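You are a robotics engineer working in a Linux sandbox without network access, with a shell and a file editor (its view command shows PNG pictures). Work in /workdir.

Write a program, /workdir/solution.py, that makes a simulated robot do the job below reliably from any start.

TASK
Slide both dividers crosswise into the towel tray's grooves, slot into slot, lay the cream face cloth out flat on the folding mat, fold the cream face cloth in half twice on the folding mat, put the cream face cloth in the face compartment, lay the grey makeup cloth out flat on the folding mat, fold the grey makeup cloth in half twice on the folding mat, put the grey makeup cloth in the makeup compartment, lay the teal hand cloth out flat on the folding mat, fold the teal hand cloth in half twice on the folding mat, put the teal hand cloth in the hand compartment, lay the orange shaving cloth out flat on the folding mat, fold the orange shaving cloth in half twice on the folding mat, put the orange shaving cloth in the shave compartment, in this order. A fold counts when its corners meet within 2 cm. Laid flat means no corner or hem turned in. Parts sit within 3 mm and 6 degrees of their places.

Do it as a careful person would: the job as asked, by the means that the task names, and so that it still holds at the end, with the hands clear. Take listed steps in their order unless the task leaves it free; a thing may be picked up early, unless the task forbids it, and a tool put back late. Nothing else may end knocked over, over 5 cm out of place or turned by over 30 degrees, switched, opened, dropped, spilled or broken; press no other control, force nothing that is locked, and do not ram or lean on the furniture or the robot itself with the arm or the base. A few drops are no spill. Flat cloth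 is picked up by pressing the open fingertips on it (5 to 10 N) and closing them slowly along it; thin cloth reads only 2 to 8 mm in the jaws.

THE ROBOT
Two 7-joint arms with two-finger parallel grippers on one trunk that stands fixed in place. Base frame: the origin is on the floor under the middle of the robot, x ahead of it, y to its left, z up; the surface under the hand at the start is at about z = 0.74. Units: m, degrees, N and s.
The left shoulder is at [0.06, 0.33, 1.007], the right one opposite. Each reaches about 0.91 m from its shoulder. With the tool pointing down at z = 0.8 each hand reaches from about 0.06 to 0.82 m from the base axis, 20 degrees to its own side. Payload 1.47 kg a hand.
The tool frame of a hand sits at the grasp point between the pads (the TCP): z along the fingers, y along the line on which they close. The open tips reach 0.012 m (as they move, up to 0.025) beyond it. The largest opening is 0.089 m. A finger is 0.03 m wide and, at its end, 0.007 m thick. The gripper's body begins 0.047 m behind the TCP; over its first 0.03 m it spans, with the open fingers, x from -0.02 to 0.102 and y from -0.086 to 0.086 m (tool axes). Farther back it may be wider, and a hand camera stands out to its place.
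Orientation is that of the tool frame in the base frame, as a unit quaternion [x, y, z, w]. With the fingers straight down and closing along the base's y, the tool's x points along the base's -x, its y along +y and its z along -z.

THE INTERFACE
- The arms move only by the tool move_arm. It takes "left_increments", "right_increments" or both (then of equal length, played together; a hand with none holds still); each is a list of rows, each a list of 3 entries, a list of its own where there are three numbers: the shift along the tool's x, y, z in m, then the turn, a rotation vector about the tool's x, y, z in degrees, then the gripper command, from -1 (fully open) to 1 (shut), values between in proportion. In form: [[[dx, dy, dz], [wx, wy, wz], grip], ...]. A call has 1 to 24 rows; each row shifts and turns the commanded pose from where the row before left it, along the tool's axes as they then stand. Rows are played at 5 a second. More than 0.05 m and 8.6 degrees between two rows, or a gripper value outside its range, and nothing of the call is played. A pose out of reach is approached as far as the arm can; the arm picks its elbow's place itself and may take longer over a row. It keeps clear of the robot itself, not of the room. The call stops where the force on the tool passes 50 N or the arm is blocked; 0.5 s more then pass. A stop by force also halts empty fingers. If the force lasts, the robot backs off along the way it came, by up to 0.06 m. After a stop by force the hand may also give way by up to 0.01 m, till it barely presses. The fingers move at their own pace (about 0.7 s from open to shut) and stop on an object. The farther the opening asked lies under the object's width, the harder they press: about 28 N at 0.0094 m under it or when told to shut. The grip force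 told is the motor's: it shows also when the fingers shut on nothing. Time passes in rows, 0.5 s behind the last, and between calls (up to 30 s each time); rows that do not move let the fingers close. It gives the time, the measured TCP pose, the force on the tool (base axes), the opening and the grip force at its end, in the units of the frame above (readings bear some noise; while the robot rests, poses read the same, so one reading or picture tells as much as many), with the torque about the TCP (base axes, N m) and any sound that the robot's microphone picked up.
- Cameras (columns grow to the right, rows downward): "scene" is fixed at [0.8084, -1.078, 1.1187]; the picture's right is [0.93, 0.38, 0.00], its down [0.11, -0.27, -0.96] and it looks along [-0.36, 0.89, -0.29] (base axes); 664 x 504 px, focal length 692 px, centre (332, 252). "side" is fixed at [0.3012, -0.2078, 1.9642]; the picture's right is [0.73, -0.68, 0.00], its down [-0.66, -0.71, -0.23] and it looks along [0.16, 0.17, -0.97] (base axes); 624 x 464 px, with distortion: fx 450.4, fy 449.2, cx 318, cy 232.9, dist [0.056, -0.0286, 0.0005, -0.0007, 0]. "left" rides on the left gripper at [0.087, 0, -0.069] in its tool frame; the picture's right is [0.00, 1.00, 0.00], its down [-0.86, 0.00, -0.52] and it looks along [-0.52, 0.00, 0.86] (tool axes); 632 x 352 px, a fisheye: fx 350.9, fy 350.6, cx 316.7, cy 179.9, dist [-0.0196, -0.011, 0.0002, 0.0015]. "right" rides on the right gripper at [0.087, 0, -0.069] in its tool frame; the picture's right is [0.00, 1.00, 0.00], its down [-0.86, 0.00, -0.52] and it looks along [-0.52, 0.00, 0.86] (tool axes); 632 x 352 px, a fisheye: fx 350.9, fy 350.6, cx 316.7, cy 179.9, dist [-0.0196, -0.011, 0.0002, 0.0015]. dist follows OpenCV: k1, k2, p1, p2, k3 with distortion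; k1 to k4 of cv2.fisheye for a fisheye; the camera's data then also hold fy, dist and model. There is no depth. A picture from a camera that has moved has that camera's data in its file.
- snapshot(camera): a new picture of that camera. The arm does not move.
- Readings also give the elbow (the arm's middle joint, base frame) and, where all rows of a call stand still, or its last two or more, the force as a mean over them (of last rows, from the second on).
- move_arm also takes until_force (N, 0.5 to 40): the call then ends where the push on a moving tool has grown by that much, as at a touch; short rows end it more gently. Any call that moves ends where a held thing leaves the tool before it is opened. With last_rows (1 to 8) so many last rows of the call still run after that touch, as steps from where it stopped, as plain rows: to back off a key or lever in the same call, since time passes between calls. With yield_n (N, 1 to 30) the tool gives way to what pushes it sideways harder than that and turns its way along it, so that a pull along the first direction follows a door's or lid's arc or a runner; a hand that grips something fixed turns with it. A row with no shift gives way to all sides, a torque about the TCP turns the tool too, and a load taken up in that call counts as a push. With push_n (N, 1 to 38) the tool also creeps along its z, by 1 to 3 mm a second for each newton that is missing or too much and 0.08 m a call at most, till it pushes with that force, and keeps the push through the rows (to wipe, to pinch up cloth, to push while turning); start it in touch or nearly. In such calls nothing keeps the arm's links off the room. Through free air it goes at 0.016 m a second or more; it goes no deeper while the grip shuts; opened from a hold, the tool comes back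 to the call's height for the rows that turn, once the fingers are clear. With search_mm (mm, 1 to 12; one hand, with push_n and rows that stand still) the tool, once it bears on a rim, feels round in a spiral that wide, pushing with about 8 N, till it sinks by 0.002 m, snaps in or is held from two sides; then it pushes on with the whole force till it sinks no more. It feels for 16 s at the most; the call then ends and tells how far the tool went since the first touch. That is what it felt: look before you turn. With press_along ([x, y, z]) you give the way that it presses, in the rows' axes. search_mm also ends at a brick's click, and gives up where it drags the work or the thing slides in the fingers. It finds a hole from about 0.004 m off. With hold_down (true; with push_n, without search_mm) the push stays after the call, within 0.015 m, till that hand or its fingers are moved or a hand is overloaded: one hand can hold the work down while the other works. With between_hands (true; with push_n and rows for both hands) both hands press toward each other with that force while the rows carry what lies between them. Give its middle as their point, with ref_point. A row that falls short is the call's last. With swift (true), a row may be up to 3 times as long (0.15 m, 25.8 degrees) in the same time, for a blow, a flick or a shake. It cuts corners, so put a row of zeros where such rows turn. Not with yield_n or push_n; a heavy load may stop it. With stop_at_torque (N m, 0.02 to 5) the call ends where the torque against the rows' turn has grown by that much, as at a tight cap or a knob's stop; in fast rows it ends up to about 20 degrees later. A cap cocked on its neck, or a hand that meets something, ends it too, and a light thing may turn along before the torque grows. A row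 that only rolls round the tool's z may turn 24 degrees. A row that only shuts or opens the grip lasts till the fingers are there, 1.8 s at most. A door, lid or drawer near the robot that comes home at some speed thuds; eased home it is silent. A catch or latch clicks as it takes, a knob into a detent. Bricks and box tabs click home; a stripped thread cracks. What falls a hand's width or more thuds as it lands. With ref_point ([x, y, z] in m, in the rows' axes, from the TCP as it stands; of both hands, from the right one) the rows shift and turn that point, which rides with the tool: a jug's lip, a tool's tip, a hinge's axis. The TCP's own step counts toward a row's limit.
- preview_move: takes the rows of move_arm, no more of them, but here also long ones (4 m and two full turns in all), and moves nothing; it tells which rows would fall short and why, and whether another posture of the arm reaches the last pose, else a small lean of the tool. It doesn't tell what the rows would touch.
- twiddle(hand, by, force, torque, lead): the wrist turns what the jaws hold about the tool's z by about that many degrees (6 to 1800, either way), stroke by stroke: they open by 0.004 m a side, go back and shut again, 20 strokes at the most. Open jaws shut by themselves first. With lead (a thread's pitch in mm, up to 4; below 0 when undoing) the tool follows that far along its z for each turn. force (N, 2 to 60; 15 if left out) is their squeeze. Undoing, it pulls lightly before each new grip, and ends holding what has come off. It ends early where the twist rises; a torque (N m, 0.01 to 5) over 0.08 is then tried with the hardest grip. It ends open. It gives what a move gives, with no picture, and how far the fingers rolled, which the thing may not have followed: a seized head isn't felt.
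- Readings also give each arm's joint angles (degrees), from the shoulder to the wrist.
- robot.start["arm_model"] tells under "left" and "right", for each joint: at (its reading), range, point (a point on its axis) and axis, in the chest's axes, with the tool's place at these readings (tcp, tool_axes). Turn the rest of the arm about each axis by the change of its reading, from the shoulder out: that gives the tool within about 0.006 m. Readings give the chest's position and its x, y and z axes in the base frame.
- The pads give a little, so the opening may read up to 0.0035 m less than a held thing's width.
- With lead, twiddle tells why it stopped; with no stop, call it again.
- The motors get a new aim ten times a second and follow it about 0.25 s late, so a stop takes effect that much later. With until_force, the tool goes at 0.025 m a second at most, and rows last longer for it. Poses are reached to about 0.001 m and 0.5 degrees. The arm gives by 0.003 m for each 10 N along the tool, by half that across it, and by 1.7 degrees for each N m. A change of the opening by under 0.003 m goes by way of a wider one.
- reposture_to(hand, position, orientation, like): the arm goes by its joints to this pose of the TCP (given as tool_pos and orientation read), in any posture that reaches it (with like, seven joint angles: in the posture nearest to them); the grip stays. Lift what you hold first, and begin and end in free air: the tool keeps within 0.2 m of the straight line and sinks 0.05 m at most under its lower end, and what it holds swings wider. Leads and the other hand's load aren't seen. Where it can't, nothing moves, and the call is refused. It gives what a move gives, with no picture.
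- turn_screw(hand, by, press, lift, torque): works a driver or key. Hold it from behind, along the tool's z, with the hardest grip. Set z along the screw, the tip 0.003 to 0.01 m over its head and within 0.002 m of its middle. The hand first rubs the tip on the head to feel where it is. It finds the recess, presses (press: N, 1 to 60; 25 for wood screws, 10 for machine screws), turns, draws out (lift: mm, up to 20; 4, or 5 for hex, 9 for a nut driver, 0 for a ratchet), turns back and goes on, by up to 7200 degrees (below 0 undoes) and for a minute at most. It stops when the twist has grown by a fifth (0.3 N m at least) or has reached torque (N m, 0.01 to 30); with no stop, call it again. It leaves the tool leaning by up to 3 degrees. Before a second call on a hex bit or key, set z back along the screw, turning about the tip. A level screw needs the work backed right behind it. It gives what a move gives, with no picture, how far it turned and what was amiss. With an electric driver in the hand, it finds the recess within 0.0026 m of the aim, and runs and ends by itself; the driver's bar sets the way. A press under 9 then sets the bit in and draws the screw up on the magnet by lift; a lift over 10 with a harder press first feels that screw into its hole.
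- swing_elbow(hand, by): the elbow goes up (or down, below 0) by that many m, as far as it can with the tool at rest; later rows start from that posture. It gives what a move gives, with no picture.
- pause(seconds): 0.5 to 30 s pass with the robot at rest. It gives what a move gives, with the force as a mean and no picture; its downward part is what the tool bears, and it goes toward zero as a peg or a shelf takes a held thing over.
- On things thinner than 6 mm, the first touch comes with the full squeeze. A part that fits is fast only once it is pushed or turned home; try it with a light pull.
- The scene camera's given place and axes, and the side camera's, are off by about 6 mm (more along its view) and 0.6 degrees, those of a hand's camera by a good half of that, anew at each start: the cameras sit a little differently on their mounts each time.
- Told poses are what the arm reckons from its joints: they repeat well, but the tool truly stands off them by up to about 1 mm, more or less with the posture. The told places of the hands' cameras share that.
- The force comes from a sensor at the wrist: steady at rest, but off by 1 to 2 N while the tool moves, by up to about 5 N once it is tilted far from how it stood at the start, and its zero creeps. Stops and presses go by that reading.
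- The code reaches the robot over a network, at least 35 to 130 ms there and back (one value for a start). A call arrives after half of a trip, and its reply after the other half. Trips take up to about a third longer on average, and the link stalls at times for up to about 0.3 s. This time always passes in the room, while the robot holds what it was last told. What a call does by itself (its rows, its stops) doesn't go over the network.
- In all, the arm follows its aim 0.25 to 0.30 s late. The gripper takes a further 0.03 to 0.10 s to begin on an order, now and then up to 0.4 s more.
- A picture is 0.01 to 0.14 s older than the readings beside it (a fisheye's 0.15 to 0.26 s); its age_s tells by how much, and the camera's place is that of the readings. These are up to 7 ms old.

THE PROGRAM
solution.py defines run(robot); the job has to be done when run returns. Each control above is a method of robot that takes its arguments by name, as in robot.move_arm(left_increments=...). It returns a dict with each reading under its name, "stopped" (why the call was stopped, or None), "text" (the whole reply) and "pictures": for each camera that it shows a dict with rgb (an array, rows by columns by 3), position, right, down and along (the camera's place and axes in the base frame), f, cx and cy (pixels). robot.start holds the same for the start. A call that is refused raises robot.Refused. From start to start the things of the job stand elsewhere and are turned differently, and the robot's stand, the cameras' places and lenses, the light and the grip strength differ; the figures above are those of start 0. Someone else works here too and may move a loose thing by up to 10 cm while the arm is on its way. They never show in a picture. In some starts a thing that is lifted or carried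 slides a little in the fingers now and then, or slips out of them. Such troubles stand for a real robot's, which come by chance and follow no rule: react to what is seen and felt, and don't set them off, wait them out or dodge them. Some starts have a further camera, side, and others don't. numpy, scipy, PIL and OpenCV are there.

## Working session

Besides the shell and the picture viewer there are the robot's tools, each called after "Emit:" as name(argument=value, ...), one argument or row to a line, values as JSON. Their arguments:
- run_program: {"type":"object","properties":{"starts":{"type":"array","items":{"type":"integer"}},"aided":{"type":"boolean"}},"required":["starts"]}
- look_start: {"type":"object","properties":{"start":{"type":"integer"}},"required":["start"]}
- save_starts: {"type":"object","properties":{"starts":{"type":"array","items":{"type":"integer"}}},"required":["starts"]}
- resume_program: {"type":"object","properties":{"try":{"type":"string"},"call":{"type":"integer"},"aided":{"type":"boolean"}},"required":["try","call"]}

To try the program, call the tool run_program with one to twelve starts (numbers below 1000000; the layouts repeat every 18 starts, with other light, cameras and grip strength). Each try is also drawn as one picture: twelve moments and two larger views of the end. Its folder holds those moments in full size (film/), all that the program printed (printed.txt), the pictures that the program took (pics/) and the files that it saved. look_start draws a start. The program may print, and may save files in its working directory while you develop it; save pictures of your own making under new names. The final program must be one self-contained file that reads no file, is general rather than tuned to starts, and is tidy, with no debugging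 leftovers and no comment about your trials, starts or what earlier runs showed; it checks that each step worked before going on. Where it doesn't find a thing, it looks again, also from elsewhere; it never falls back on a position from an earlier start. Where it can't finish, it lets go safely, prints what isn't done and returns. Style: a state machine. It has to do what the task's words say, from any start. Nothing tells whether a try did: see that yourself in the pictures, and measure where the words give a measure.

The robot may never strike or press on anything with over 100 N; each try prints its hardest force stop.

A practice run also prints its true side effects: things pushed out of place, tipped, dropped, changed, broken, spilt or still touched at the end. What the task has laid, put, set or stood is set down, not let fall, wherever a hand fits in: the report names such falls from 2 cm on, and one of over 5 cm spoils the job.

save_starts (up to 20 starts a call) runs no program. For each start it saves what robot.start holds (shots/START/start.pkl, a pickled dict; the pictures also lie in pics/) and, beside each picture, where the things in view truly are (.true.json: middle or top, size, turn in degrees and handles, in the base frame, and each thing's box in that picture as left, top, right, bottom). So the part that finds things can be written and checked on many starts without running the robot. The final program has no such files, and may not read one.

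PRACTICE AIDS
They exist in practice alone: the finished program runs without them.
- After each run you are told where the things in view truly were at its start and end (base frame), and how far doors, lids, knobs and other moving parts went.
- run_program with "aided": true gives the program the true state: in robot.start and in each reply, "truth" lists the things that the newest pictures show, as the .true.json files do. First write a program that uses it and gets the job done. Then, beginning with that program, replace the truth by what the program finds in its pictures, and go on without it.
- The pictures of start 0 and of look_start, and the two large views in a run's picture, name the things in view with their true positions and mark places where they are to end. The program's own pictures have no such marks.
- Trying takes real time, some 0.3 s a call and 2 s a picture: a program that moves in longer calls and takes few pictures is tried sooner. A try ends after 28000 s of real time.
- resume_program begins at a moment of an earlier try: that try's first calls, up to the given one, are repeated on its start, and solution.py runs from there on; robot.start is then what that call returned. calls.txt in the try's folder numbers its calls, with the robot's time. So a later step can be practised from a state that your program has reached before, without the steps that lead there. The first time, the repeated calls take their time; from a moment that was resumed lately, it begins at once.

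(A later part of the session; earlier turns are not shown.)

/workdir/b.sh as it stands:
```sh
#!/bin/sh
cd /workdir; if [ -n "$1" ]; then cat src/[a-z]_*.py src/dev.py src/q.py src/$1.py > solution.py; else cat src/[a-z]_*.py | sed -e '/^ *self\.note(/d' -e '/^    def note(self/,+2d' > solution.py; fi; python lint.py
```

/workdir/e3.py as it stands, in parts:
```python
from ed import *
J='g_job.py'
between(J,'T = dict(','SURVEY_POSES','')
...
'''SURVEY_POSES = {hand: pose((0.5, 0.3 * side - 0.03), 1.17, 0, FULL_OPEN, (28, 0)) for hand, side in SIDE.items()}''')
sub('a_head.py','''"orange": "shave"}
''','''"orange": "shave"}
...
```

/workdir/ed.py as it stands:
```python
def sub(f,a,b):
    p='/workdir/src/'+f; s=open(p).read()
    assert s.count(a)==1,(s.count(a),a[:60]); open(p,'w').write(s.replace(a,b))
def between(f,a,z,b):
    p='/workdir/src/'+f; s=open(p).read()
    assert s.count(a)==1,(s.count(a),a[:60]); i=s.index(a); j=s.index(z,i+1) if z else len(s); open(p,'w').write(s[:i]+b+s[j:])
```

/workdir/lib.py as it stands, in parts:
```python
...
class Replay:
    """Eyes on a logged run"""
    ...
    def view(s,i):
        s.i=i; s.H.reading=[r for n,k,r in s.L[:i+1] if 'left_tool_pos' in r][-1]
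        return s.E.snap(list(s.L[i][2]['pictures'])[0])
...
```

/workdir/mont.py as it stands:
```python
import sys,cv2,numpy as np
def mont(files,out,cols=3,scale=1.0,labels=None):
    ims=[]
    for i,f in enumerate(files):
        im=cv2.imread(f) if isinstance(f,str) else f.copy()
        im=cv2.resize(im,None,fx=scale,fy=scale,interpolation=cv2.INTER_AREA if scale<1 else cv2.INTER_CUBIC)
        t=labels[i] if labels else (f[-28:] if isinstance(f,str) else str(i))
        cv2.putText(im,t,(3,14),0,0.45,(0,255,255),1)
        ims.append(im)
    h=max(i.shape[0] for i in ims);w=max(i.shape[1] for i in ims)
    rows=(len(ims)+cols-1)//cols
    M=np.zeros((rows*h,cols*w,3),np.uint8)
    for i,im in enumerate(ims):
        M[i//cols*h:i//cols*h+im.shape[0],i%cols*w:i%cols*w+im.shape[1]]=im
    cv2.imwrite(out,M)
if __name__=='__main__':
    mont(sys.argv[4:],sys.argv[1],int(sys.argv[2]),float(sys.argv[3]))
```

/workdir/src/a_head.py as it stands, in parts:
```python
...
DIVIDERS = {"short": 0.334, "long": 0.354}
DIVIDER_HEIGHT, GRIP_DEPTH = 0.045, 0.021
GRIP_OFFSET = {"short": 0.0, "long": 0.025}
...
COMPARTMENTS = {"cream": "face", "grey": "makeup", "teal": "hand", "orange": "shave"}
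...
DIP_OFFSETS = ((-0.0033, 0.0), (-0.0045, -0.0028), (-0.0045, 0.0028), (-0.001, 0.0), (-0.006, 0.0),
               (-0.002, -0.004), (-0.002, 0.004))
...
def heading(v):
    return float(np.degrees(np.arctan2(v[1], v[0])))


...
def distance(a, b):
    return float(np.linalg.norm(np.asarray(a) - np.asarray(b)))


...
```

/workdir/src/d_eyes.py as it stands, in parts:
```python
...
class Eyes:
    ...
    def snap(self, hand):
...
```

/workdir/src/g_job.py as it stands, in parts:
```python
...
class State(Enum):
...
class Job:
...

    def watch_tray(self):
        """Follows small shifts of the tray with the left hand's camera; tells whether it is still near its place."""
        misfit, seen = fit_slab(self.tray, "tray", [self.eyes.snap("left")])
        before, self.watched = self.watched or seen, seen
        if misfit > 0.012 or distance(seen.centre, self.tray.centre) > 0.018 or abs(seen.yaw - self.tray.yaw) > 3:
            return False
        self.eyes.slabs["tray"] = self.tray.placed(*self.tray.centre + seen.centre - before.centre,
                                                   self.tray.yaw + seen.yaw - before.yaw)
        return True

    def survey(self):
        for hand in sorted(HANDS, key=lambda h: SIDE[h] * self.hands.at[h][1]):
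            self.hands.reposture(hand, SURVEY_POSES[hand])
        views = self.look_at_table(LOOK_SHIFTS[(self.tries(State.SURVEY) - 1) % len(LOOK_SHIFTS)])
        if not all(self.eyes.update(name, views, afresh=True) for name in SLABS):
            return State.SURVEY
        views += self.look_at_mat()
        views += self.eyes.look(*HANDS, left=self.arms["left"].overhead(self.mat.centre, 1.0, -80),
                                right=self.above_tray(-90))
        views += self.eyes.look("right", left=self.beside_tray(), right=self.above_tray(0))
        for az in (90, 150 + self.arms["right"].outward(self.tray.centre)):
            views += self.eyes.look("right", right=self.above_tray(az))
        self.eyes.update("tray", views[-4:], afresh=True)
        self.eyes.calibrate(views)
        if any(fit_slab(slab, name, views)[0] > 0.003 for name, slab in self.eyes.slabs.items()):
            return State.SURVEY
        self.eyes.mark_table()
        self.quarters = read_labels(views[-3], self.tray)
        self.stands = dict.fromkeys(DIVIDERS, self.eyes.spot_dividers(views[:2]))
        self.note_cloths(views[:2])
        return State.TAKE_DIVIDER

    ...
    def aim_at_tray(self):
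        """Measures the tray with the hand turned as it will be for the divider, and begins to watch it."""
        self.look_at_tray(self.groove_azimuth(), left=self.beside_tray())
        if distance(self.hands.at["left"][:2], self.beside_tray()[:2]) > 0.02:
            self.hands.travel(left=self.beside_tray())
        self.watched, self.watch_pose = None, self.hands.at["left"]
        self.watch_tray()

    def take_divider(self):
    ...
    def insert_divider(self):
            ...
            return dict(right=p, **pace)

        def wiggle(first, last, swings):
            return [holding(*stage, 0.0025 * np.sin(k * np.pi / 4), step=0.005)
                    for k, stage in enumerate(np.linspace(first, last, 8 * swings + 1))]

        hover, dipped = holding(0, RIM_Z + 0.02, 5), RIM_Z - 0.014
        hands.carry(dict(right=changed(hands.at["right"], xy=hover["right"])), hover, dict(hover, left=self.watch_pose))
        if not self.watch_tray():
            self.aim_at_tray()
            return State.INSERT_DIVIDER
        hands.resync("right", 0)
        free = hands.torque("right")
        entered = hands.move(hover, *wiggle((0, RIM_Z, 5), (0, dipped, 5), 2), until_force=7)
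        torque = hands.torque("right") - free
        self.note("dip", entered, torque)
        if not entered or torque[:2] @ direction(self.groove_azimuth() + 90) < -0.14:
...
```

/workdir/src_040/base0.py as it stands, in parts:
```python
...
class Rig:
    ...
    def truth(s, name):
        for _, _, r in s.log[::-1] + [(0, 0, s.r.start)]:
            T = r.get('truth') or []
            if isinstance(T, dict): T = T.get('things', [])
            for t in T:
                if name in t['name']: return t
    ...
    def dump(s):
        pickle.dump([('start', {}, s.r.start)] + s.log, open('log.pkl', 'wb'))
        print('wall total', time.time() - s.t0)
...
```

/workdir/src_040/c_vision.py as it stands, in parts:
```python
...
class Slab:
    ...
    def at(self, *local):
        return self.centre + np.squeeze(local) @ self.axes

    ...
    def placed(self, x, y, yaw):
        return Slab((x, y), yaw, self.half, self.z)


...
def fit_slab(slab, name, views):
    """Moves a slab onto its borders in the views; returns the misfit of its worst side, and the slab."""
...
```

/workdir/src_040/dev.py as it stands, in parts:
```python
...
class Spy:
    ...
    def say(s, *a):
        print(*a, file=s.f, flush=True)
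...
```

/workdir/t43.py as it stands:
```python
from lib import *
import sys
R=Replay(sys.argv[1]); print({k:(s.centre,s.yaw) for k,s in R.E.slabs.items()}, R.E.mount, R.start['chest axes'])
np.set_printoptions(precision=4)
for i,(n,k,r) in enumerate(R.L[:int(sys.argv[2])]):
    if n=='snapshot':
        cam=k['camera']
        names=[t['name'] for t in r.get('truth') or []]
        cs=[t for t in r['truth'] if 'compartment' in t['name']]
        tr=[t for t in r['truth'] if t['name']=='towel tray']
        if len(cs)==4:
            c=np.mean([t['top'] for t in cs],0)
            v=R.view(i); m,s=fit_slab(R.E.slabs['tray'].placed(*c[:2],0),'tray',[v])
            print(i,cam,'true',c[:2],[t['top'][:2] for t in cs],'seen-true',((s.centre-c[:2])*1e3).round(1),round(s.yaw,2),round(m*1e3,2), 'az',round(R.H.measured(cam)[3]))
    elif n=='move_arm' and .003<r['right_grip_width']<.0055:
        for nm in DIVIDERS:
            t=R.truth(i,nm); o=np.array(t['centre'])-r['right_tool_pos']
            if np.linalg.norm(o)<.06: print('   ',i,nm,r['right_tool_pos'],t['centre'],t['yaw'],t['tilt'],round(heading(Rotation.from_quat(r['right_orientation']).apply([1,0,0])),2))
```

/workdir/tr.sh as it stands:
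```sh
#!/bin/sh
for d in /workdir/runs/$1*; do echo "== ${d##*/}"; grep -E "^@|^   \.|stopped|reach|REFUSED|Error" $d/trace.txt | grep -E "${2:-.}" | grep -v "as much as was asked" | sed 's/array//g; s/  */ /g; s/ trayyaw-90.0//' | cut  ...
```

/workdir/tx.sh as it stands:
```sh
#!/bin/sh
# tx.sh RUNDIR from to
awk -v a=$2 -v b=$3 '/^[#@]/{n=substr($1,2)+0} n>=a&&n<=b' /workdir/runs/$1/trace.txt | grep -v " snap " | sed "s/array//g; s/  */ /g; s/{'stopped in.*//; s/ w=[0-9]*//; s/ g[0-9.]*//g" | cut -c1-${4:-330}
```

Emit:
run_program(
  starts=[3180,3145],
  aided=true,
)

```text
start 3180: the program ran to its end; ended at 464 s after 204 calls; force stops 0; side effects: none; picture: runs/044_start3180/film.png
truly, at the start (base frame, m): short tray divider middle [0.695, -0.37, 0.766], turned -90.0 degrees; long tray divider middle [0.735, -0.37, 0.766], turned -90.0 degrees; cream face cloth middle [0.394, 0.348, 0.759], its own corners [[0.314, 0.286, 0.743], [0.412, 0.312, 0.742], [0.49, 0.313, 0.746], [0.343, 0.471, 0.748]], 38% lying open; folding mat top [0.415, 0.05, 0.743], turned -90.0 degrees; face compartment top [0.389, -0.255, 0.745], turned -90.0 degrees; grey makeup cloth middle [0.703, 0.374, 0.759], its own corners [[0.756, 0.299, 0.743], [0.755, 0.401, 0.744], [0.748, 0.463, 0.743], [0.589, 0.323, 0.747]], 37% lying open; makeup compartment top [0.389, -0.426, 0.745], turned -90.0 degrees; teal hand cloth middle [0.672, 0.163, 0.758], its own corners [[0.676, 0.252, 0.749], [0.727, 0.16, 0.743], [0.54, 0.115, 0.746], [0.752, 0.082, 0.745]], 37% lying open; hand compartment top [0.57, -0.255, 0.745], turned -90.0 degrees; orange shaving cloth middle [0.646, -0.061, 0.759], its own corners [[0.585, 0.019, 0.743], [0.601, -0.076, 0.743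], [0.6, -0.151, 0.745], [0.772, -0.018, 0.749]], 39% lying open; shave compartment top [0.57, -0.426, 0.745], turned -90.0 degrees; bamboo towel tray middle [0.48, -0.34, 0.76], turned -90.0 degrees
truly, at the end (base frame, m): short tray divider middle [0.493, -0.347, 0.767], turned -90.0 degrees; long tray divider middle [0.494, -0.347, 0.767], turned 0.0 degrees; cream face cloth middle [0.394, 0.348, 0.759], its own corners [[0.314, 0.286, 0.743], [0.412, 0.312, 0.742], [0.49, 0.313, 0.746], [0.343, 0.471, 0.748]], 38% lying open; folding mat top [0.415, 0.05, 0.743], turned -90.0 degrees; face compartment top [0.402, -0.262, 0.745], turned -90.0 degrees; grey makeup cloth middle [0.703, 0.374, 0.759], its own corners [[0.756, 0.299, 0.743], [0.755, 0.401, 0.744], [0.748, 0.463, 0.743], [0.589, 0.323, 0.747]], 37% lying open; makeup compartment top [0.402, -0.433, 0.745], turned -90.0 degrees; teal hand cloth middle [0.672, 0.163, 0.758], its own corners [[0.676, 0.252, 0.749], [0.727, 0.16, 0.743], [0.54, 0.115, 0.746], [0.752, 0.082, 0.745]], 37% lying open; hand compartment top [0.583, -0.261, 0.745], turned -90.0 degrees; orange shaving cloth middle [0.646, -0.061, 0.759], its own corners [[0.585, 0.019, 0.743], [0.601, -0.076, 0.743], [0.6, -0.151, 0.745], [0.772, -0.018, 0.749]], 39% lying open; shave compartment top [0.583, -0.432, 0.745], turned -90.0 degrees; bamboo towel tray middle [0.493, -0.347, 0.76], turned -90.0 degrees
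wall 408 began 04:47:15

start 3145: the program ran to its end; ended at 146 s after 81 calls; force stops 0; side effects: none; picture: runs/044_start3145/film.png
truly, at the start (base frame, m): short tray divider middle [0.695, -0.37, 0.766], turned -90.0 degrees; long tray divider middle [0.735, -0.37, 0.766], turned -90.0 degrees; cream face cloth middle [0.366, 0.338, 0.759], its own corners [[0.294, 0.284, 0.743], [0.393, 0.267, 0.744], [0.458, 0.285, 0.743], [0.33, 0.457, 0.748]], 37% lying open; folding mat top [0.415, 0.05, 0.743], turned -90.0 degrees; face compartment top [0.389, -0.255, 0.745], turned -90.0 degrees; grey makeup cloth middle [0.714, 0.391, 0.76], its own corners [[0.777, 0.313, 0.743], [0.752, 0.406, 0.742], [0.741, 0.488, 0.745], [0.603, 0.328, 0.748]], 36% lying open; makeup compartment top [0.389, -0.426, 0.745], turned -90.0 degrees; teal hand cloth middle [0.672, 0.163, 0.758], its own corners [[0.676, 0.252, 0.749], [0.727, 0.16, 0.743], [0.54, 0.115, 0.746], [0.752, 0.082, 0.745]], 37% lying open; hand compartment top [0.57, -0.255, 0.745], turned -90.0 degrees; orange shaving cloth middle [0.646, -0.061, 0.759], its own corners [[0.585, 0.019, 0.743], [0.601, -0.076, 0.743], [0.6, -0.151, 0.745], [0.772, -0.018, 0.749]], 39% lying open; shave compartment top [0.57, -0.426, 0.745], turned -90.0 degrees; bamboo towel tray middle [0.48, -0.34, 0.76], turned -90.0 degrees
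truly, at the end (base frame, m): short tray divider middle [0.488, -0.345, 0.767], turned -90.0 degrees; long tray divider middle [0.488, -0.345, 0.767], turned 0.0 degrees; cream face cloth middle [0.366, 0.338, 0.759], its own corners [[0.294, 0.284, 0.743], [0.393, 0.267, 0.744], [0.458, 0.285, 0.743], [0.33, 0.457, 0.748]], 37% lying open; folding mat top [0.415, 0.05, 0.743], turned -90.0 degrees; face compartment top [0.396, -0.26, 0.745], turned -90.0 degrees; grey makeup cloth middle [0.714, 0.391, 0.76], its own corners [[0.777, 0.313, 0.743], [0.752, 0.406, 0.742], [0.741, 0.488, 0.745], [0.603, 0.328, 0.748]], 36% lying open; makeup compartment top [0.397, -0.431, 0.745], turned -90.0 degrees; teal hand cloth middle [0.672, 0.163, 0.758], its own corners [[0.676, 0.252, 0.749], [0.727, 0.16, 0.743], [0.54, 0.115, 0.746], [0.752, 0.082, 0.745]], 37% lying open; hand compartment top [0.577, -0.26, 0.745], turned -90.0 degrees; orange shaving cloth middle [0.646, -0.061, 0.759], its own corners [[0.585, 0.019, 0.743], [0.601, -0.076, 0.743], [0.6, -0.151, 0.745], [0.772, -0.018, 0.749]], 39% lying open; shave compartment top [0.578, -0.431, 0.745], turned -90.0 degrees; bamboo towel tray middle [0.487, -0.345, 0.76], turned -90.0 degrees
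wall 136 began 04:47:16
```

```bash
cd /workdir && ./tr.sh 044 'dip|down|seat|cal' 150
```

```text
== 044_start3145
 . cal (([0.9, 0.8]), 0.14) (([-8.5, 9.5]), -89.96)
 . cal (([1.2, 0.9]), 0.02) (([ 1.5, -0.5]), 0.02)
 . dip True [0.02 0.02 0. ] | [ 0.5 0.5 34.5] yaw-90.0 tilt5
 . down 0.0016 [-0.4 -0.4 -0.4] | [ 0.5 -0.5 0.5] yaw-90.0 tilt0
 . seat [0.0008 0.001 ] | [ 0.5 -0.5 -0.5] yaw-90.0 tilt0
 . dip True [ 0.01 0.05 -0.05] | [ 2.5 0.5 34.5] yaw0.0 tilt5
 . down 0.002 [-0.4 -0.8 6.3] | [ 1.5 0.5 -0.5] yaw0.0 tilt0
 . seat [0.001 0.0011] | [ 1.5 0.5 -0.5] yaw0.0 tilt0
== 044_start3180
 . cal (([-1. , 2.5]), 0.27) (([1.2, 2.1]), 0.33)
 . dip True [ 0.02 0.02 -0.09] | [-1.5 0.5 34.5] yaw-89.0 tilt4
 . down 0.0009 [ 0.2 -0.2 0.3] | [1.5 1.5 0.5] yaw-89.0 tilt1 trayyaw-89.0
 . seat [0.001 0.0006] | [1.5 1.5 0.5] yaw-89.0 tilt1 trayyaw-89.0
 . dip True [-0.03 -0.25 -0.1 ] | [ 2.5 5.5 37.5] yaw1.0 tilt1 trayyaw-89.0
 . dip True [-0.02 -0.28 -0.06] | [ 2.5 1.5 37.5] yaw2.0 tilt1 trayyaw-89.0
 . dip True [ 0.02 -0.04 0.08] | [ 2.5 7.5 34.5] yaw2.0 tilt5 trayyaw-89.0
 . down 0.025 [ 1.8 0. -0.7] | [ 1.5 8.5 22.5] yaw2.0 tilt4
 . dip True [ 0.01 -0.22 -0.01] | [ 8.5 0.5 37.5] yaw1.0 tilt1
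 . dip True [ 0.03 -0.28 -0.06] | [ 0.5 2.5 36.5] yaw1.0 tilt1
 . dip True [-0.1 -0.28 -0.03] | [ 6.5 -0.5 37.5] yaw1.0 tilt1
 . dip True [ 0.04 -0.02 0.09] | [ 2.5 7.5 34.5] yaw2.0 tilt2
 . down 0.0251 [ 1.5 0.1 -1. ] | [ 0.5 8.5 22.5] yaw1.0 tilt4
 . dip True [-0.03 -0.03 -0.15] | [ 2.5 0.5 33.5] yaw1.0 tilt5
 . down 0.0023 [-0.7 -0.4 0.3] | [1.5 0.5 0.5] yaw0.0 tilt0
 . seat [0.0005 0.0007] | [ 1.5 0.5 -0.5] yaw0.0 tilt0
```

```bash
cd /workdir && python t43.py 044_start3180 200 | grep -E "long|right true" | grep -v " inf " | awk '$3!~/0.4[34]/ || $2=="right"' | sed -E 's/\[\[.*\]\]//' | cut -c1-150 | head -60; ./tx.sh 044_start3180 70 75 200
```

```text
5 right true [ 0.4795 -0.3405]  seen-true [2.1 2.3] 0.42 0.41 az 0
11 right true [ 0.4795 -0.3405]  seen-true [1.  3.4] 0.43 1.18 az -90
13 right true [ 0.4795 -0.3405]  seen-true [1.5 2.8] 0.32 0.32 az 0
15 right true [ 0.4795 -0.3405]  seen-true [1.8 3.1] 0.32 0.56 az 90
17 right true [ 0.4795 -0.3405]  seen-true [1.7 3. ] 0.36 0.84 az 150
19 right true [ 0.4795 -0.3405]  seen-true [0.7 3.1] 0.56 0.88 az -90
    25 long [0.6956, -0.3679, 0.7924] [0.735, -0.37, 0.766] -90.0 0 -89.68
38 right true [ 0.479 -0.345]  seen-true [-0.1  3.5] 1.25 0.61 az 0
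40 right true [ 0.479 -0.345]  seen-true [-0.   3.3] 1.36 0.68 az 1
    49 long [0.7357, -0.344, 0.7935] [0.735, -0.37, 0.767] -90.0 0 -89.6
    50 long [0.7354, -0.345, 0.8696] [0.735, -0.371, 0.843] -89.0 0 -89.51
    51 long [0.4564, -0.3437, 0.866] [0.48, -0.343, 0.837] 2.0 5 1.5
    53 long [0.4565, -0.3422, 0.8322] [0.48, -0.341, 0.805] 1.0 1 1.15
    54 long [0.4564, -0.3417, 0.869] [0.48, -0.341, 0.842] 2.0 1 1.49
    55 long [0.4565, -0.3415, 0.8688] [0.48, -0.341, 0.841] 2.0 1 1.49
60 right true [ 0.479 -0.345]  seen-true [0.6 3.1] 1.29 0.63 az 1
    69 long [0.4545, -0.3456, 0.8654] [0.478, -0.345, 0.836] 1.0 5 1.15
    70 long [0.4546, -0.3455, 0.8654] [0.478, -0.345, 0.836] 1.0 5 1.15
    72 long [0.4559, -0.3454, 0.8318] [0.48, -0.345, 0.805] 2.0 1 1.49
    73 long [0.4554, -0.345, 0.8689] [0.479, -0.344, 0.841] 2.0 1 1.72
    74 long [0.4555, -0.345, 0.8687] [0.479, -0.344, 0.841] 2.0 1 1.72
79 right true [ 0.479 -0.345]  seen-true [0.8 2.8] 1.18 0.27 az 1
    88 long [0.4549, -0.3405, 0.865] [0.479, -0.34, 0.835] 1.0 5 1.03
    89 long [0.4549, -0.3408, 0.865] [0.479, -0.341, 0.835] 1.0 5 0.92
    91 long [0.4559, -0.3396, 0.8312] [0.48, -0.339, 0.802] 2.0 5 1.61
    92 long [0.4594, -0.3396, 0.8182] [0.485, -0.339, 0.789] 2.0 4 1.49
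    93 long [0.4607, -0.3394, 0.8176] [0.486, -0.339, 0.79] 2.0 4 1.37
    94 long [0.4594, -0.3391, 0.8695] [0.485, -0.339, 0.841] 2.0 5 1.49
    95 long [0.4598, -0.339, 0.8695] [0.485, -0.339, 0.841] 2.0 5 1.49
100 right true [ 0.484 -0.347]  seen-true [1.3 2.8] 0.83 0.49 az 1
    109 long [0.4636, -0.3443, 0.8672] [0.488, -0.344, 0.837] 1.0 5 0.8
    110 long [0.4636, -0.3443, 0.8673] [0.488, -0.344, 0.837] 1.0 5 0.69
    112 long [0.4674, -0.3474, 0.8323] [0.492, -0.347, 0.805] 1.0 1 1.02
    113 long [0.4675, -0.347, 0.8693] [0.492, -0.347, 0.842] 1.0 1 1.03
    114 long [0.4676, -0.347, 0.8691] [0.492, -0.347, 0.841] 1.0 1 1.03
119 right true [ 0.484 -0.347]  seen-true [0.5 2.3] 0.79 0.27 az 1
    128 long [0.4606, -0.3454, 0.8645] [0.484, -0.345, 0.834] 1.0 5 0.8
    129 long [0.4606, -0.3454, 0.8643] [0.484, -0.345, 0.834] 1.0 5 0.69
    131 long [0.4588, -0.3456, 0.8325] [0.484, -0.345, 0.804] 1.0 1 1.14
    132 long [0.4587, -0.345, 0.8695] [0.483, -0.345, 0.841] 1.0 1 1.15
    133 long [0.4589, -0.3449, 0.869] [0.483, -0.344, 0.841] 1.0 1 1.15
138 right true [ 0.484 -0.347]  seen-true [1.  2.9] 0.76 0.5 az 1
    150 long [0.4613, -0.3476, 0.8637] [0.486, -0.348, 0.834] 1.0 6 0.46
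    151 long [0.4612, -0.3477, 0.8636] [0.486, -0.348, 0.834] 1.0 6 0.46
    153 long [0.4643, -0.349, 0.8324] [0.49, -0.348, 0.805] 1.0 1 1.15
    154 long [0.4635, -0.3482, 0.8691] [0.489, -0.348, 0.842] 1.0 1 1.15
    155 long [0.4636, -0.3483, 0.869] [0.49, -0.348, 0.842] 1.0 1 1.15
160 right true [ 0.484 -0.347]  seen-true [-0.3  2.1] 0.88 0.15 az 1
    169 long [0.4629, -0.3411, 0.866] [0.488, -0.341, 0.836] 1.0 5 0.91
    170 long [0.463, -0.3409, 0.866] [0.488, -0.341, 0.836] 1.0 5 0.91
    172 long [0.4614, -0.3406, 0.831] [0.487, -0.34, 0.802] 2.0 2 1.15
    173 long [0.4655, -0.341, 0.8181] [0.492, -0.34, 0.789] 1.0 4 1.15
    174 long [0.466, -0.341, 0.8177] [0.492, -0.34, 0.79] 1.0 4 1.15
    175 long [0.4657, -0.3409, 0.8699] [0.492, -0.34, 0.842] 1.0 5 1.15
    176 long [0.4659, -0.341, 0.87] [0.492, -0.34, 0.842] 1.0 5 1.03
181 right true [ 0.491 -0.348]  seen-true [0.7 2.8] 0.67 0.76 az 1
    190 long [0.4701, -0.3462, 0.8658] [0.493, -0.346, 0.836] 1.0 5 0.57
    191 long [0.4702, -0.3462, 0.8655] [0.493, -0.346, 0.836] 1.0 5 0.57
    193 long [0.4698, -0.348, 0.8314] [0.493, -0.348, 0.801] 1.0 5 0.57
    194 long [0.4686, -0.3469, 0.813] [0.494, -0.347, 0.785] 0.0 0 0.57
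#70 move t=137.3 l=10 r=10 L[0.4794,-0.0367,1.0104] F[-0.1,-0.2,-0.3] w0.0889 R[0.4546,-0.3455,0.8654] F[0.2,0.0,-0.6] w0.0047 
#72 move t=142.5 r=22 until_force=7 R[0.4559,-0.3454,0.8318] F[-0.3,-0.3,0.9] w0.005 
 . dip True [-0.02 -0.28 -0.06] | [ 2.5 1.5 37.5] yaw2.0 tilt1 trayyaw-89.0
@72 t=142 long INSERT_DIVIDER -> REGRIP_DIVIDER [ 2.5 1.5 37.5] yaw2.0 tilt1 trayyaw-89.0
#73 move t=143.7 r=3 R[0.4554,-0.345,0.8689] F[0.3,0.3,-0.9] w0.0047 
#74 move t=147.1 l=10 swift=True L[0.4324,0.4731,1.042] F[-0.1,-0.3,-0.4] w0.0889 
#75 move t=152.7 r=24 R[0.442,0.1074,0.8332] F[0.2,-0.1,-0.7] w0.0047 
```

```bash
cd /workdir && cat > t49.py <<'E'
from lib import *
import sys,re,os
out=[]
def tray(r):
    cs={t['name'].split()[0]:np.array(t['top'][:2]) for t in r['truth'] if 'compartment' in t['name']}
    if len(cs)<4: return None
    c=np.mean(list(cs.values()),0); ax=cs['hand']+cs['shave']-cs['face']-cs['makeup']; ay=cs['hand']+cs['face']-cs['shave']-cs['makeup']
    return np.r_[c,(heading(ax)+heading(ay)-90)/2]
for d in sorted(glob.glob('runs/0[34]*')):
    if int(d[5:8])<34 or not os.path.exists(d+'/log.pkl') or not os.path.exists(d+'/eyes.pkl'): continue
    tr=open(d+'/trace.txt').read().split('\n')
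    dips=[(int(re.match(r'#(\d+)',tr[j-1])[1]),j) for j,l in enumerate(tr) if l.startswith('   . dip') and tr[j-1].startswith('#')]
    if not dips: continue
    R=Replay(d[5:])
    for i,j in dips:
        res=next(l for l in tr[j:] if l.startswith('@')); nm=res.split()[2]; ok='SEAT' in res
        a,b=[x for x in range(i) if R.L[x][0]=='snapshot' and R.L[x][1]['camera']=='left'][-2:]
        ta,tb=tray(R.L[a][2]),tray(R.L[b][2])
        if ta is None or tb is None: continue
        s0=fit_slab(R.E.slabs['tray'].placed(*ta),'tray',[R.view(a-1)])[1]
        (ma,sa),(mb,sb)=[fit_slab(s0,'tray',[R.view(x)]) for x in (a,b)]
        k=np.array([1e3,1e3,1])
        out.append((d[5:],i,nm,ok,(tb-ta)*k,np.r_[sb.centre-sa.centre,sb.yaw-sa.yaw]*k,(np.r_[s0.centre,s0.yaw]-ta)*k,ma*1e3,mb*1e3,a,b))
pickle.dump(out,open('watch.pkl','wb'))
for o in out:
    if not o[3] or np.abs(o[4][:2]).max()>.6 or np.abs(o[5]*(1,1,3)).max()>2: print(o[0],*o[1:4],*[np.round(x,1) for x in o[4:]])
print(len(out),np.std([o[5]-o[4] for o in out],0),np.mean([o[6] for o in out],0),np.std([o[6] for o in out],0))
E
timeout 570 python t49.py
```

```text
038_start3140 50 long False [0. 0. 0.] [ 0.4 -0.4  0.2] [1.2 1.2 0.1] 5.6 3.0 41 49
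038_start3141 29 short False [0. 0. 0.] [-0.3 -0.  -0. ] [-1.8  0.5  0.2] 1.3 1.3 20 28
039_start3143 53 long False [0. 0. 0.] [0.5 0.  0.2] [-0.8  0.3 -0. ] 5.6 4.9 41 52
039_start3143 74 long True [0. 0. 0.] [-1.  -2.2 -0.1] [-1.   0.6  0. ] 5.8 0.6 64 73
039_start3145 53 long False [0. 0. 0.] [1.  0.2 0.3] [ 1.3 -0.9  0.2] 2.2 5.1 41 52
039_start3145 71 long False [0. 0. 0.] [ 2.9 -0.8  0.4] [ 1.1 -1.3 -0.1] 1.6 0.8 61 70
041_start3169 29 short False [0. 0. 0.] [ 0.2 -0.1  0.1] [0.9 0.6 0. ] 0.7 4.9 20 28
041_start3173 53 long False [0. 0. 0.] [ 0.3 -0.2 -0. ] [-1.2  1.5  0.5] 1.7 1.7 41 52
043_start3176 62 long False [0. 0. 0.] [ 0.5 -0.   0.2] [-0.4  0.6  0.3] 1.2 1.2 50 61
043_start3180 53 long False [0. 0. 0.] [0.1 0.1 0. ] [-0.   3.5  0.5] 2.8 1.7 41 52
043_start3180 74 long False [0. 0. 0.] [1.1 1.8 0.2] [0.6 3.5 0.3] 2.1 1.2 63 73
043_start3180 93 long False [0. 0. 0.] [-0.9  1.1  0. ] [0.7 2.4 0.3] 2.2 2.1 82 92
043_start3180 114 long False [0. 0. 0.] [-0.3 -0.4  0.1] [1.3 3.3 0.5] 2.8 1.4 103 113
043_start3180 136 long False [0. 0. 0.] [-0.3  0.1  0. ] [1.4 2.6 0.5] 2.5 1.8 122 135
043_start3180 169 long False [0. 0. 0.] [-0.3  0.3  0.1] [1.  3.3 0.5] 1.7 1.4 158 168
043_start3180 188 long False [0. 0. 0.] [ 4.4 -1.8  0.5] [1.6 3.4 0.5] 2.4 0.5 177 187
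043_start3180 207 long False [0. 0. 0.] [ 2.1 -3.6 -0.2] [1.  2.6 0.4] 2.8 1.2 196 206
043_start3181 53 long False [0. 0. 0.] [ 0.3 -0.1  0. ] [1.5 0.6 0.2] 6.9 1.9 41 52
044_start3180 53 long False [0. 0. 0.] [0.5 0.1 0.1] [-0.   3.3  0.4] 2.7 1.4 41 52
044_start3180 72 long False [0. 0. 0.] [ 0.3 -0.   0.1] [0.6 3.1 0.3] 2.6 1.0 61 71
044_start3180 91 long False [0. 0. 0.] [0.2 0.  0. ] [0.8 2.8 0.2] 2.2 0.8 80 90
044_start3180 112 long False [0. 0. 0.] [ 2.7 -2.4  0. ] [1.3 2.8 0.5] 1.8 0.3 101 111
044_start3180 131 long False [0. 0. 0.] [-0.4 -0.   0.1] [0.5 2.3 0.5] 2.1 1.0 120 130
044_start3180 153 long False [0. 0. 0.] [0.3 0.8 0.1] [1.  2.9 0.4] 1.2 0.8 139 152
044_start3180 172 long False [0. 0. 0.] [0.  0.3 0.1] [-0.3  2.1  0.6] 1.9 1.2 161 171
044_start3180 193 long True [0. 0. 0.] [ 0.7 -2.2 -0.1] [0.7 2.8 0.3] 2.7 0.3 182 192
135 [0.663 0.565 0.1  ] [0.269 0.366 0.128] [0.916 1.417 0.174]
```

```bash
cd /workdir
python - <<'E'
from ed import *
between('g_job.py','    def watch_tray(self):','    def survey(self):','''    def watch_tray(self):
        """The tray as the left hand's camera sees it, or None if it is far from its place."""
        misfit, seen = fit_slab(self.tray, "tray", [self.eyes.snap("left")])
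        return seen if misfit < 0.012 and distance(seen.centre, self.tray.centre) < 0.018 else None

    def tray_stayed(self):
        before, now = self.watched, self.watch_tray()
        return before and now and distance(before.centre, now.centre) < 0.006 and abs(before.yaw - now.yaw) < 1.2

''')
sub('g_job.py','''        self.watched, self.watch_pose = None, self.hands.at["left"]
        self.watch_tray()
''','''        self.watched, self.watch_pose = self.watch_tray(), self.hands.at["left"]
''')
sub('g_job.py','if not self.watch_tray():','if not self.tray_stayed():')
sub('g_job.py','0.0025 * np.sin(k','SWAY * np.sin(k')
sub('a_head.py','DIVIDER_HEIGHT, GRIP_DEPTH = 0.045, 0.021','DIVIDER_HEIGHT, GRIP_DEPTH, SWAY = 0.045, 0.021, 0.004')
E
grep -n "def watch_tray" -B2 -A14 src/g_job.py
cat > src/x5.py <<'E'
class Exp(Dev):
    LIMIT=1500; SNAP=()
    def __init__(s,r): super().__init__(r); s.todo=s.todo[:2]; s.plan=[(a,w) for a in (-.005,-.0035,.0035,.005,0) for w in (.0025,.004)]
    def review(s): return State.DONE
    def note(s,*a):
        super().note(*a)
        if a[0]=='down' and s.item=='long' and s.plan: raise Interrupted
    def insert_divider(s):
        global DIP_OFFSETS,SWAY
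        s.visits.clear()
        if s.item=='long' and s.plan:
            a,SWAY=s.plan.pop(0); DIP_OFFSETS=((-.0033,a),)
            c=np.mean([s.robot.truth(n+' comp')['top'][:2] for n in COMPARTMENTS.values()],0)
            s.robot.say('   . trial',a,SWAY,((s.tray.centre-c)*1e3).round(1),c,round(s.tray.yaw,2))
        return super().insert_divider()
E
./b.sh x5
```

```text
135-        return pose(self.tray.centre + (0, 0.30), 1.0, 90, FULL_OPEN, (0, -22))
136-
137:    def watch_tray(self):
138-        """The tray as the left hand's camera sees it, or None if it is far from its place."""
139-        misfit, seen = fit_slab(self.tray, "tray", [self.eyes.snap("left")])
140-        return seen if misfit < 0.012 and distance(seen.centre, self.tray.centre) < 0.018 else None
141-
142-    def tray_stayed(self):
143-        before, now = self.watched, self.watch_tray()
144-        return before and now and distance(before.centre, now.centre) < 0.006 and abs(before.yaw - now.yaw) < 1.2
145-
146-    def survey(self):
147-        for hand in sorted(HANDS, key=lambda h: SIDE[h] * self.hands.at[h][1]):
148-            self.hands.reposture(hand, SURVEY_POSES[hand])
149-        views = self.look_at_table(LOOK_SHIFTS[(self.tries(State.SURVEY) - 1) % len(LOOK_SHIFTS)])
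150-        if not all(self.eyes.update(name, views, afresh=True) for name in SLABS):
151-            return State.SURVEY
built ok 1701 lines
```

Emit:
run_program(
  starts=[3180,3176,3173,3181],
  aided=true,
)

```text
start 3180: the program ran to its end; ended at 1517 s after 660 calls; force stops 0; side effects: none; picture: runs/045_start3180/film.png
truly, at the start (base frame, m): short tray divider middle [0.695, -0.37, 0.766], turned -90.0 degrees; long tray divider middle [0.735, -0.37, 0.766], turned -90.0 degrees; cream face cloth middle [0.394, 0.348, 0.759], its own corners [[0.314, 0.286, 0.743], [0.412, 0.312, 0.742], [0.49, 0.313, 0.746], [0.343, 0.471, 0.748]], 38% lying open; folding mat top [0.415, 0.05, 0.743], turned -90.0 degrees; face compartment top [0.389, -0.255, 0.745], turned -90.0 degrees; grey makeup cloth middle [0.703, 0.374, 0.759], its own corners [[0.756, 0.299, 0.743], [0.755, 0.401, 0.744], [0.748, 0.463, 0.743], [0.589, 0.323, 0.747]], 37% lying open; makeup compartment top [0.389, -0.426, 0.745], turned -90.0 degrees; teal hand cloth middle [0.672, 0.163, 0.758], its own corners [[0.676, 0.252, 0.749], [0.727, 0.16, 0.743], [0.54, 0.115, 0.746], [0.752, 0.082, 0.745]], 37% lying open; hand compartment top [0.57, -0.255, 0.745], turned -90.0 degrees; orange shaving cloth middle [0.646, -0.061, 0.759], its own corners [[0.585, 0.019, 0.743], [0.601, -0.076, 0.743], [0.6, -0.151, 0.745], [0.772, -0.018, 0.749]], 39% lying open; shave compartment top [0.57, -0.426, 0.745], turned -90.0 degrees; bamboo towel tray middle [0.48, -0.34, 0.76], turned -90.0 degrees
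truly, at the end (base frame, m): short tray divider middle [0.492, -0.341, 0.767], turned -90.0 degrees; long tray divider middle [0.444, 0.076, 0.765], turned -90.0 degrees; cream face cloth middle [0.394, 0.348, 0.759], its own corners [[0.314, 0.286, 0.743], [0.412, 0.312, 0.742], [0.49, 0.313, 0.746], [0.343, 0.471, 0.748]], 38% lying open; folding mat top [0.415, 0.05, 0.743], turned -90.0 degrees; face compartment top [0.402, -0.257, 0.745], turned -90.0 degrees; grey makeup cloth middle [0.703, 0.374, 0.759], its own corners [[0.756, 0.299, 0.743], [0.755, 0.401, 0.744], [0.748, 0.463, 0.743], [0.589, 0.323, 0.747]], 37% lying open; makeup compartment top [0.402, -0.428, 0.745], turned -90.0 degrees; teal hand cloth middle [0.672, 0.163, 0.758], its own corners [[0.676, 0.252, 0.749], [0.727, 0.16, 0.743], [0.54, 0.115, 0.746], [0.752, 0.082, 0.745]], 37% lying open; hand compartment top [0.583, -0.256, 0.745], turned -90.0 degrees; orange shaving cloth middle [0.646, -0.061, 0.759], its own corners [[0.585, 0.019, 0.743], [0.601, -0.076, 0.743], [0.6, -0.151, 0.745], [0.772, -0.018, 0.749]], 39% lying open; shave compartment top [0.583, -0.427, 0.745], turned -90.0 degrees
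Not done: the long divider - dev limit
wall 1292 began 04:56:20

start 3176: the program ran to its end; ended at 685 s after 346 calls; force stops 0; side effects: none; picture: runs/045_start3176/film.png
truly, at the start (base frame, m): short tray divider middle [0.745, -0.37, 0.766], turned -90.0 degrees; long tray divider middle [0.785, -0.37, 0.766], turned -90.0 degrees; cream face cloth middle [0.424, 0.329, 0.76], its own corners [[0.344, 0.283, 0.743], [0.433, 0.289, 0.743], [0.507, 0.273, 0.743], [0.39, 0.455, 0.749]], 38% lying open; folding mat top [0.465, 0.05, 0.743], turned -90.0 degrees; face compartment top [0.439, -0.255, 0.745], turned -90.0 degrees; grey makeup cloth middle [0.754, 0.41, 0.76], its own corners [[0.81, 0.337, 0.743], [0.792, 0.43, 0.742], [0.795, 0.499, 0.746], [0.633, 0.362, 0.749]], 37% lying open; makeup compartment top [0.439, -0.426, 0.745], turned -90.0 degrees; teal hand cloth middle [0.738, 0.182, 0.764], its own corners [[0.815, 0.28, 0.745], [0.811, 0.2, 0.743], [0.629, 0.15, 0.743], [0.691, 0.246, 0.743]], 26% lying open; hand compartment top [0.62, -0.255, 0.745], turned -90.0 degrees; orange shaving cloth middle [0.696, -0.061, 0.759], its own corners [[0.635, 0.019, 0.743], [0.651, -0.076, 0.743], [0.65, -0.151, 0.745], [0.822, -0.018, 0.749]], 39% lying open; shave compartment top [0.62, -0.426, 0.745], turned -90.0 degrees
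truly, at the end (base frame, m): short tray divider middle [0.542, -0.353, 0.767], turned -89.0 degrees; long tray divider middle [0.519, -0.319, 0.787], turned -89.0 degrees; cream face cloth middle [0.424, 0.329, 0.76], its own corners [[0.344, 0.283, 0.743], [0.433, 0.289, 0.743], [0.507, 0.273, 0.743], [0.39, 0.455, 0.749]], 38% lying open; folding mat top [0.465, 0.05, 0.743], turned -90.0 degrees; face compartment top [0.451, -0.268, 0.745], turned -89.0 degrees; grey makeup cloth middle [0.754, 0.41, 0.76], its own corners [[0.81, 0.337, 0.743], [0.792, 0.43, 0.742], [0.795, 0.499, 0.746], [0.633, 0.362, 0.749]], 37% lying open; makeup compartment top [0.453, -0.439, 0.745], turned -89.0 degrees; teal hand cloth middle [0.738, 0.182, 0.764], its own corners [[0.815, 0.28, 0.745], [0.811, 0.2, 0.743], [0.629, 0.15, 0.743], [0.691, 0.246, 0.743]], 26% lying open; hand compartment top [0.632, -0.266, 0.745], turned -89.0 degrees; orange shaving cloth middle [0.696, -0.061, 0.759], its own corners [[0.635, 0.019, 0.743], [0.651, -0.076, 0.743], [0.65, -0.151, 0.745], [0.822, -0.018, 0.749]], 39% lying open; shave compartment top [0.634, -0.437, 0.745], turned -89.0 degrees; bamboo towel tray middle [0.542, -0.352, 0.76], turned -89.0 degrees
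Not done: the long divider - dev loops
wall 605 began 04:56:21

start 3173: the program ran to its end; ended at 602 s after 265 calls; force stops 0; side effects: none; picture: runs/045_start3173/film.png
truly, at the start (base frame, m): short tray divider middle [0.695, -0.37, 0.766], turned -90.0 degrees; long tray divider middle [0.735, -0.37, 0.766], turned -90.0 degrees; cream face cloth middle [0.388, 0.357, 0.761], its own corners [[0.304, 0.298, 0.748], [0.405, 0.318, 0.743], [0.485, 0.331, 0.745], [0.327, 0.467, 0.749]], 35% lying open; folding mat top [0.415, 0.05, 0.743], turned -90.0 degrees; face compartment top [0.389, -0.255, 0.745], turned -90.0 degrees; grey makeup cloth middle [0.701, 0.392, 0.759], its own corners [[0.749, 0.306, 0.744], [0.752, 0.401, 0.743], [0.768, 0.47, 0.744], [0.569, 0.381, 0.748]], 39% lying open; makeup compartment top [0.389, -0.426, 0.745], turned -90.0 degrees; teal hand cloth middle [0.672, 0.163, 0.758], its own corners [[0.676, 0.252, 0.749], [0.727, 0.16, 0.743], [0.54, 0.115, 0.746], [0.752, 0.082, 0.745]], 37% lying open; hand compartment top [0.57, -0.255, 0.745], turned -90.0 degrees; orange shaving cloth middle [0.646, -0.061, 0.759], its own corners [[0.585, 0.019, 0.743], [0.601, -0.076, 0.743], [0.6, -0.151, 0.745], [0.772, -0.018, 0.749]], 39% lying open; shave compartment top [0.57, -0.426, 0.745], turned -90.0 degrees; bamboo towel tray middle [0.48, -0.34, 0.76], turned -90.0 degrees
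truly, at the end (base frame, m): short tray divider middle [0.492, -0.351, 0.767], turned -89.0 degrees; long tray divider middle [0.493, -0.351, 0.767], turned 1.0 degrees; cream face cloth middle [0.388, 0.357, 0.761], its own corners [[0.304, 0.298, 0.748], [0.405, 0.318, 0.743], [0.485, 0.331, 0.745], [0.327, 0.467, 0.749]], 35% lying open; folding mat top [0.415, 0.05, 0.743], turned -90.0 degrees; face compartment top [0.4, -0.267, 0.745], turned -89.0 degrees; grey makeup cloth middle [0.701, 0.392, 0.759], its own corners [[0.749, 0.306, 0.744], [0.752, 0.401, 0.743], [0.768, 0.47, 0.744], [0.569, 0.381, 0.748]], 39% lying open; makeup compartment top [0.403, -0.438, 0.745], turned -89.0 degrees; teal hand cloth middle [0.672, 0.163, 0.758], its own corners [[0.676, 0.252, 0.749], [0.727, 0.16, 0.743], [0.54, 0.115, 0.746], [0.752, 0.082, 0.745]], 37% lying open; hand compartment top [0.581, -0.264, 0.745], turned -89.0 degrees; orange shaving cloth middle [0.646, -0.061, 0.759], its own corners [[0.585, 0.019, 0.743], [0.601, -0.076, 0.743], [0.6, -0.151, 0.745], [0.772, -0.018, 0.749]], 39% lying open; shave compartment top [0.584, -0.435, 0.745], turned -89.0 degrees; bamboo towel tray middle [0.492, -0.351, 0.76], turned -89.0 degrees
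wall 559 began 04:56:22

start 3181: the program ran to its end; ended at 557 s after 303 calls; force stops 0; side effects: none; picture: runs/045_start3181/film.png
truly, at the start (base frame, m): short tray divider middle [0.695, -0.37, 0.766], turned -90.0 degrees; long tray divider middle [0.735, -0.37, 0.766], turned -90.0 degrees; cream face cloth middle [0.366, 0.338, 0.759], its own corners [[0.294, 0.284, 0.743], [0.393, 0.267, 0.744], [0.458, 0.285, 0.743], [0.33, 0.457, 0.748]], 37% lying open; folding mat top [0.415, 0.05, 0.743], turned -90.0 degrees; face compartment top [0.389, -0.255, 0.745], turned -90.0 degrees; grey makeup cloth middle [0.714, 0.391, 0.76], its own corners [[0.777, 0.313, 0.743], [0.752, 0.406, 0.742], [0.741, 0.488, 0.745], [0.603, 0.328, 0.748]], 36% lying open; makeup compartment top [0.389, -0.426, 0.745], turned -90.0 degrees; teal hand cloth middle [0.672, 0.163, 0.758], its own corners [[0.676, 0.252, 0.749], [0.727, 0.16, 0.743], [0.54, 0.115, 0.746], [0.752, 0.082, 0.745]], 37% lying open; hand compartment top [0.57, -0.255, 0.745], turned -90.0 degrees; orange shaving cloth middle [0.646, -0.061, 0.759], its own corners [[0.585, 0.019, 0.743], [0.601, -0.076, 0.743], [0.6, -0.151, 0.745], [0.772, -0.018, 0.749]], 39% lying open; shave compartment top [0.57, -0.426, 0.745], turned -90.0 degrees; bamboo towel tray middle [0.48, -0.34, 0.76], turned -90.0 degrees
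truly, at the end (base frame, m): short tray divider middle [0.493, -0.358, 0.767], turned -90.0 degrees; long tray divider middle [0.469, -0.356, 0.802], turned -89.0 degrees; cream face cloth middle [0.366, 0.338, 0.759], its own corners [[0.294, 0.284, 0.743], [0.393, 0.267, 0.744], [0.458, 0.285, 0.743], [0.33, 0.457, 0.748]], 37% lying open; folding mat top [0.415, 0.05, 0.743], turned -90.0 degrees; face compartment top [0.402, -0.273, 0.745], turned -90.0 degrees; grey makeup cloth middle [0.714, 0.391, 0.76], its own corners [[0.777, 0.313, 0.743], [0.752, 0.406, 0.742], [0.741, 0.488, 0.745], [0.603, 0.328, 0.748]], 36% lying open; makeup compartment top [0.402, -0.444, 0.745], turned -90.0 degrees; teal hand cloth middle [0.672, 0.163, 0.758], its own corners [[0.676, 0.252, 0.749], [0.727, 0.16, 0.743], [0.54, 0.115, 0.746], [0.752, 0.082, 0.745]], 37% lying open; hand compartment top [0.583, -0.273, 0.745], turned -90.0 degrees; orange shaving cloth middle [0.646, -0.061, 0.759], its own corners [[0.585, 0.019, 0.743], [0.601, -0.076, 0.743], [0.6, -0.151, 0.745], [0.772, -0.018, 0.749]], 39% lying open; shave compartment top [0.583, -0.444, 0.745], turned -90.0 degrees; bamboo towel tray middle [0.493, -0.358, 0.76], turned -90.0 degrees
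Not done: the long divider - dev loops
wall 513 began 04:56:22
```

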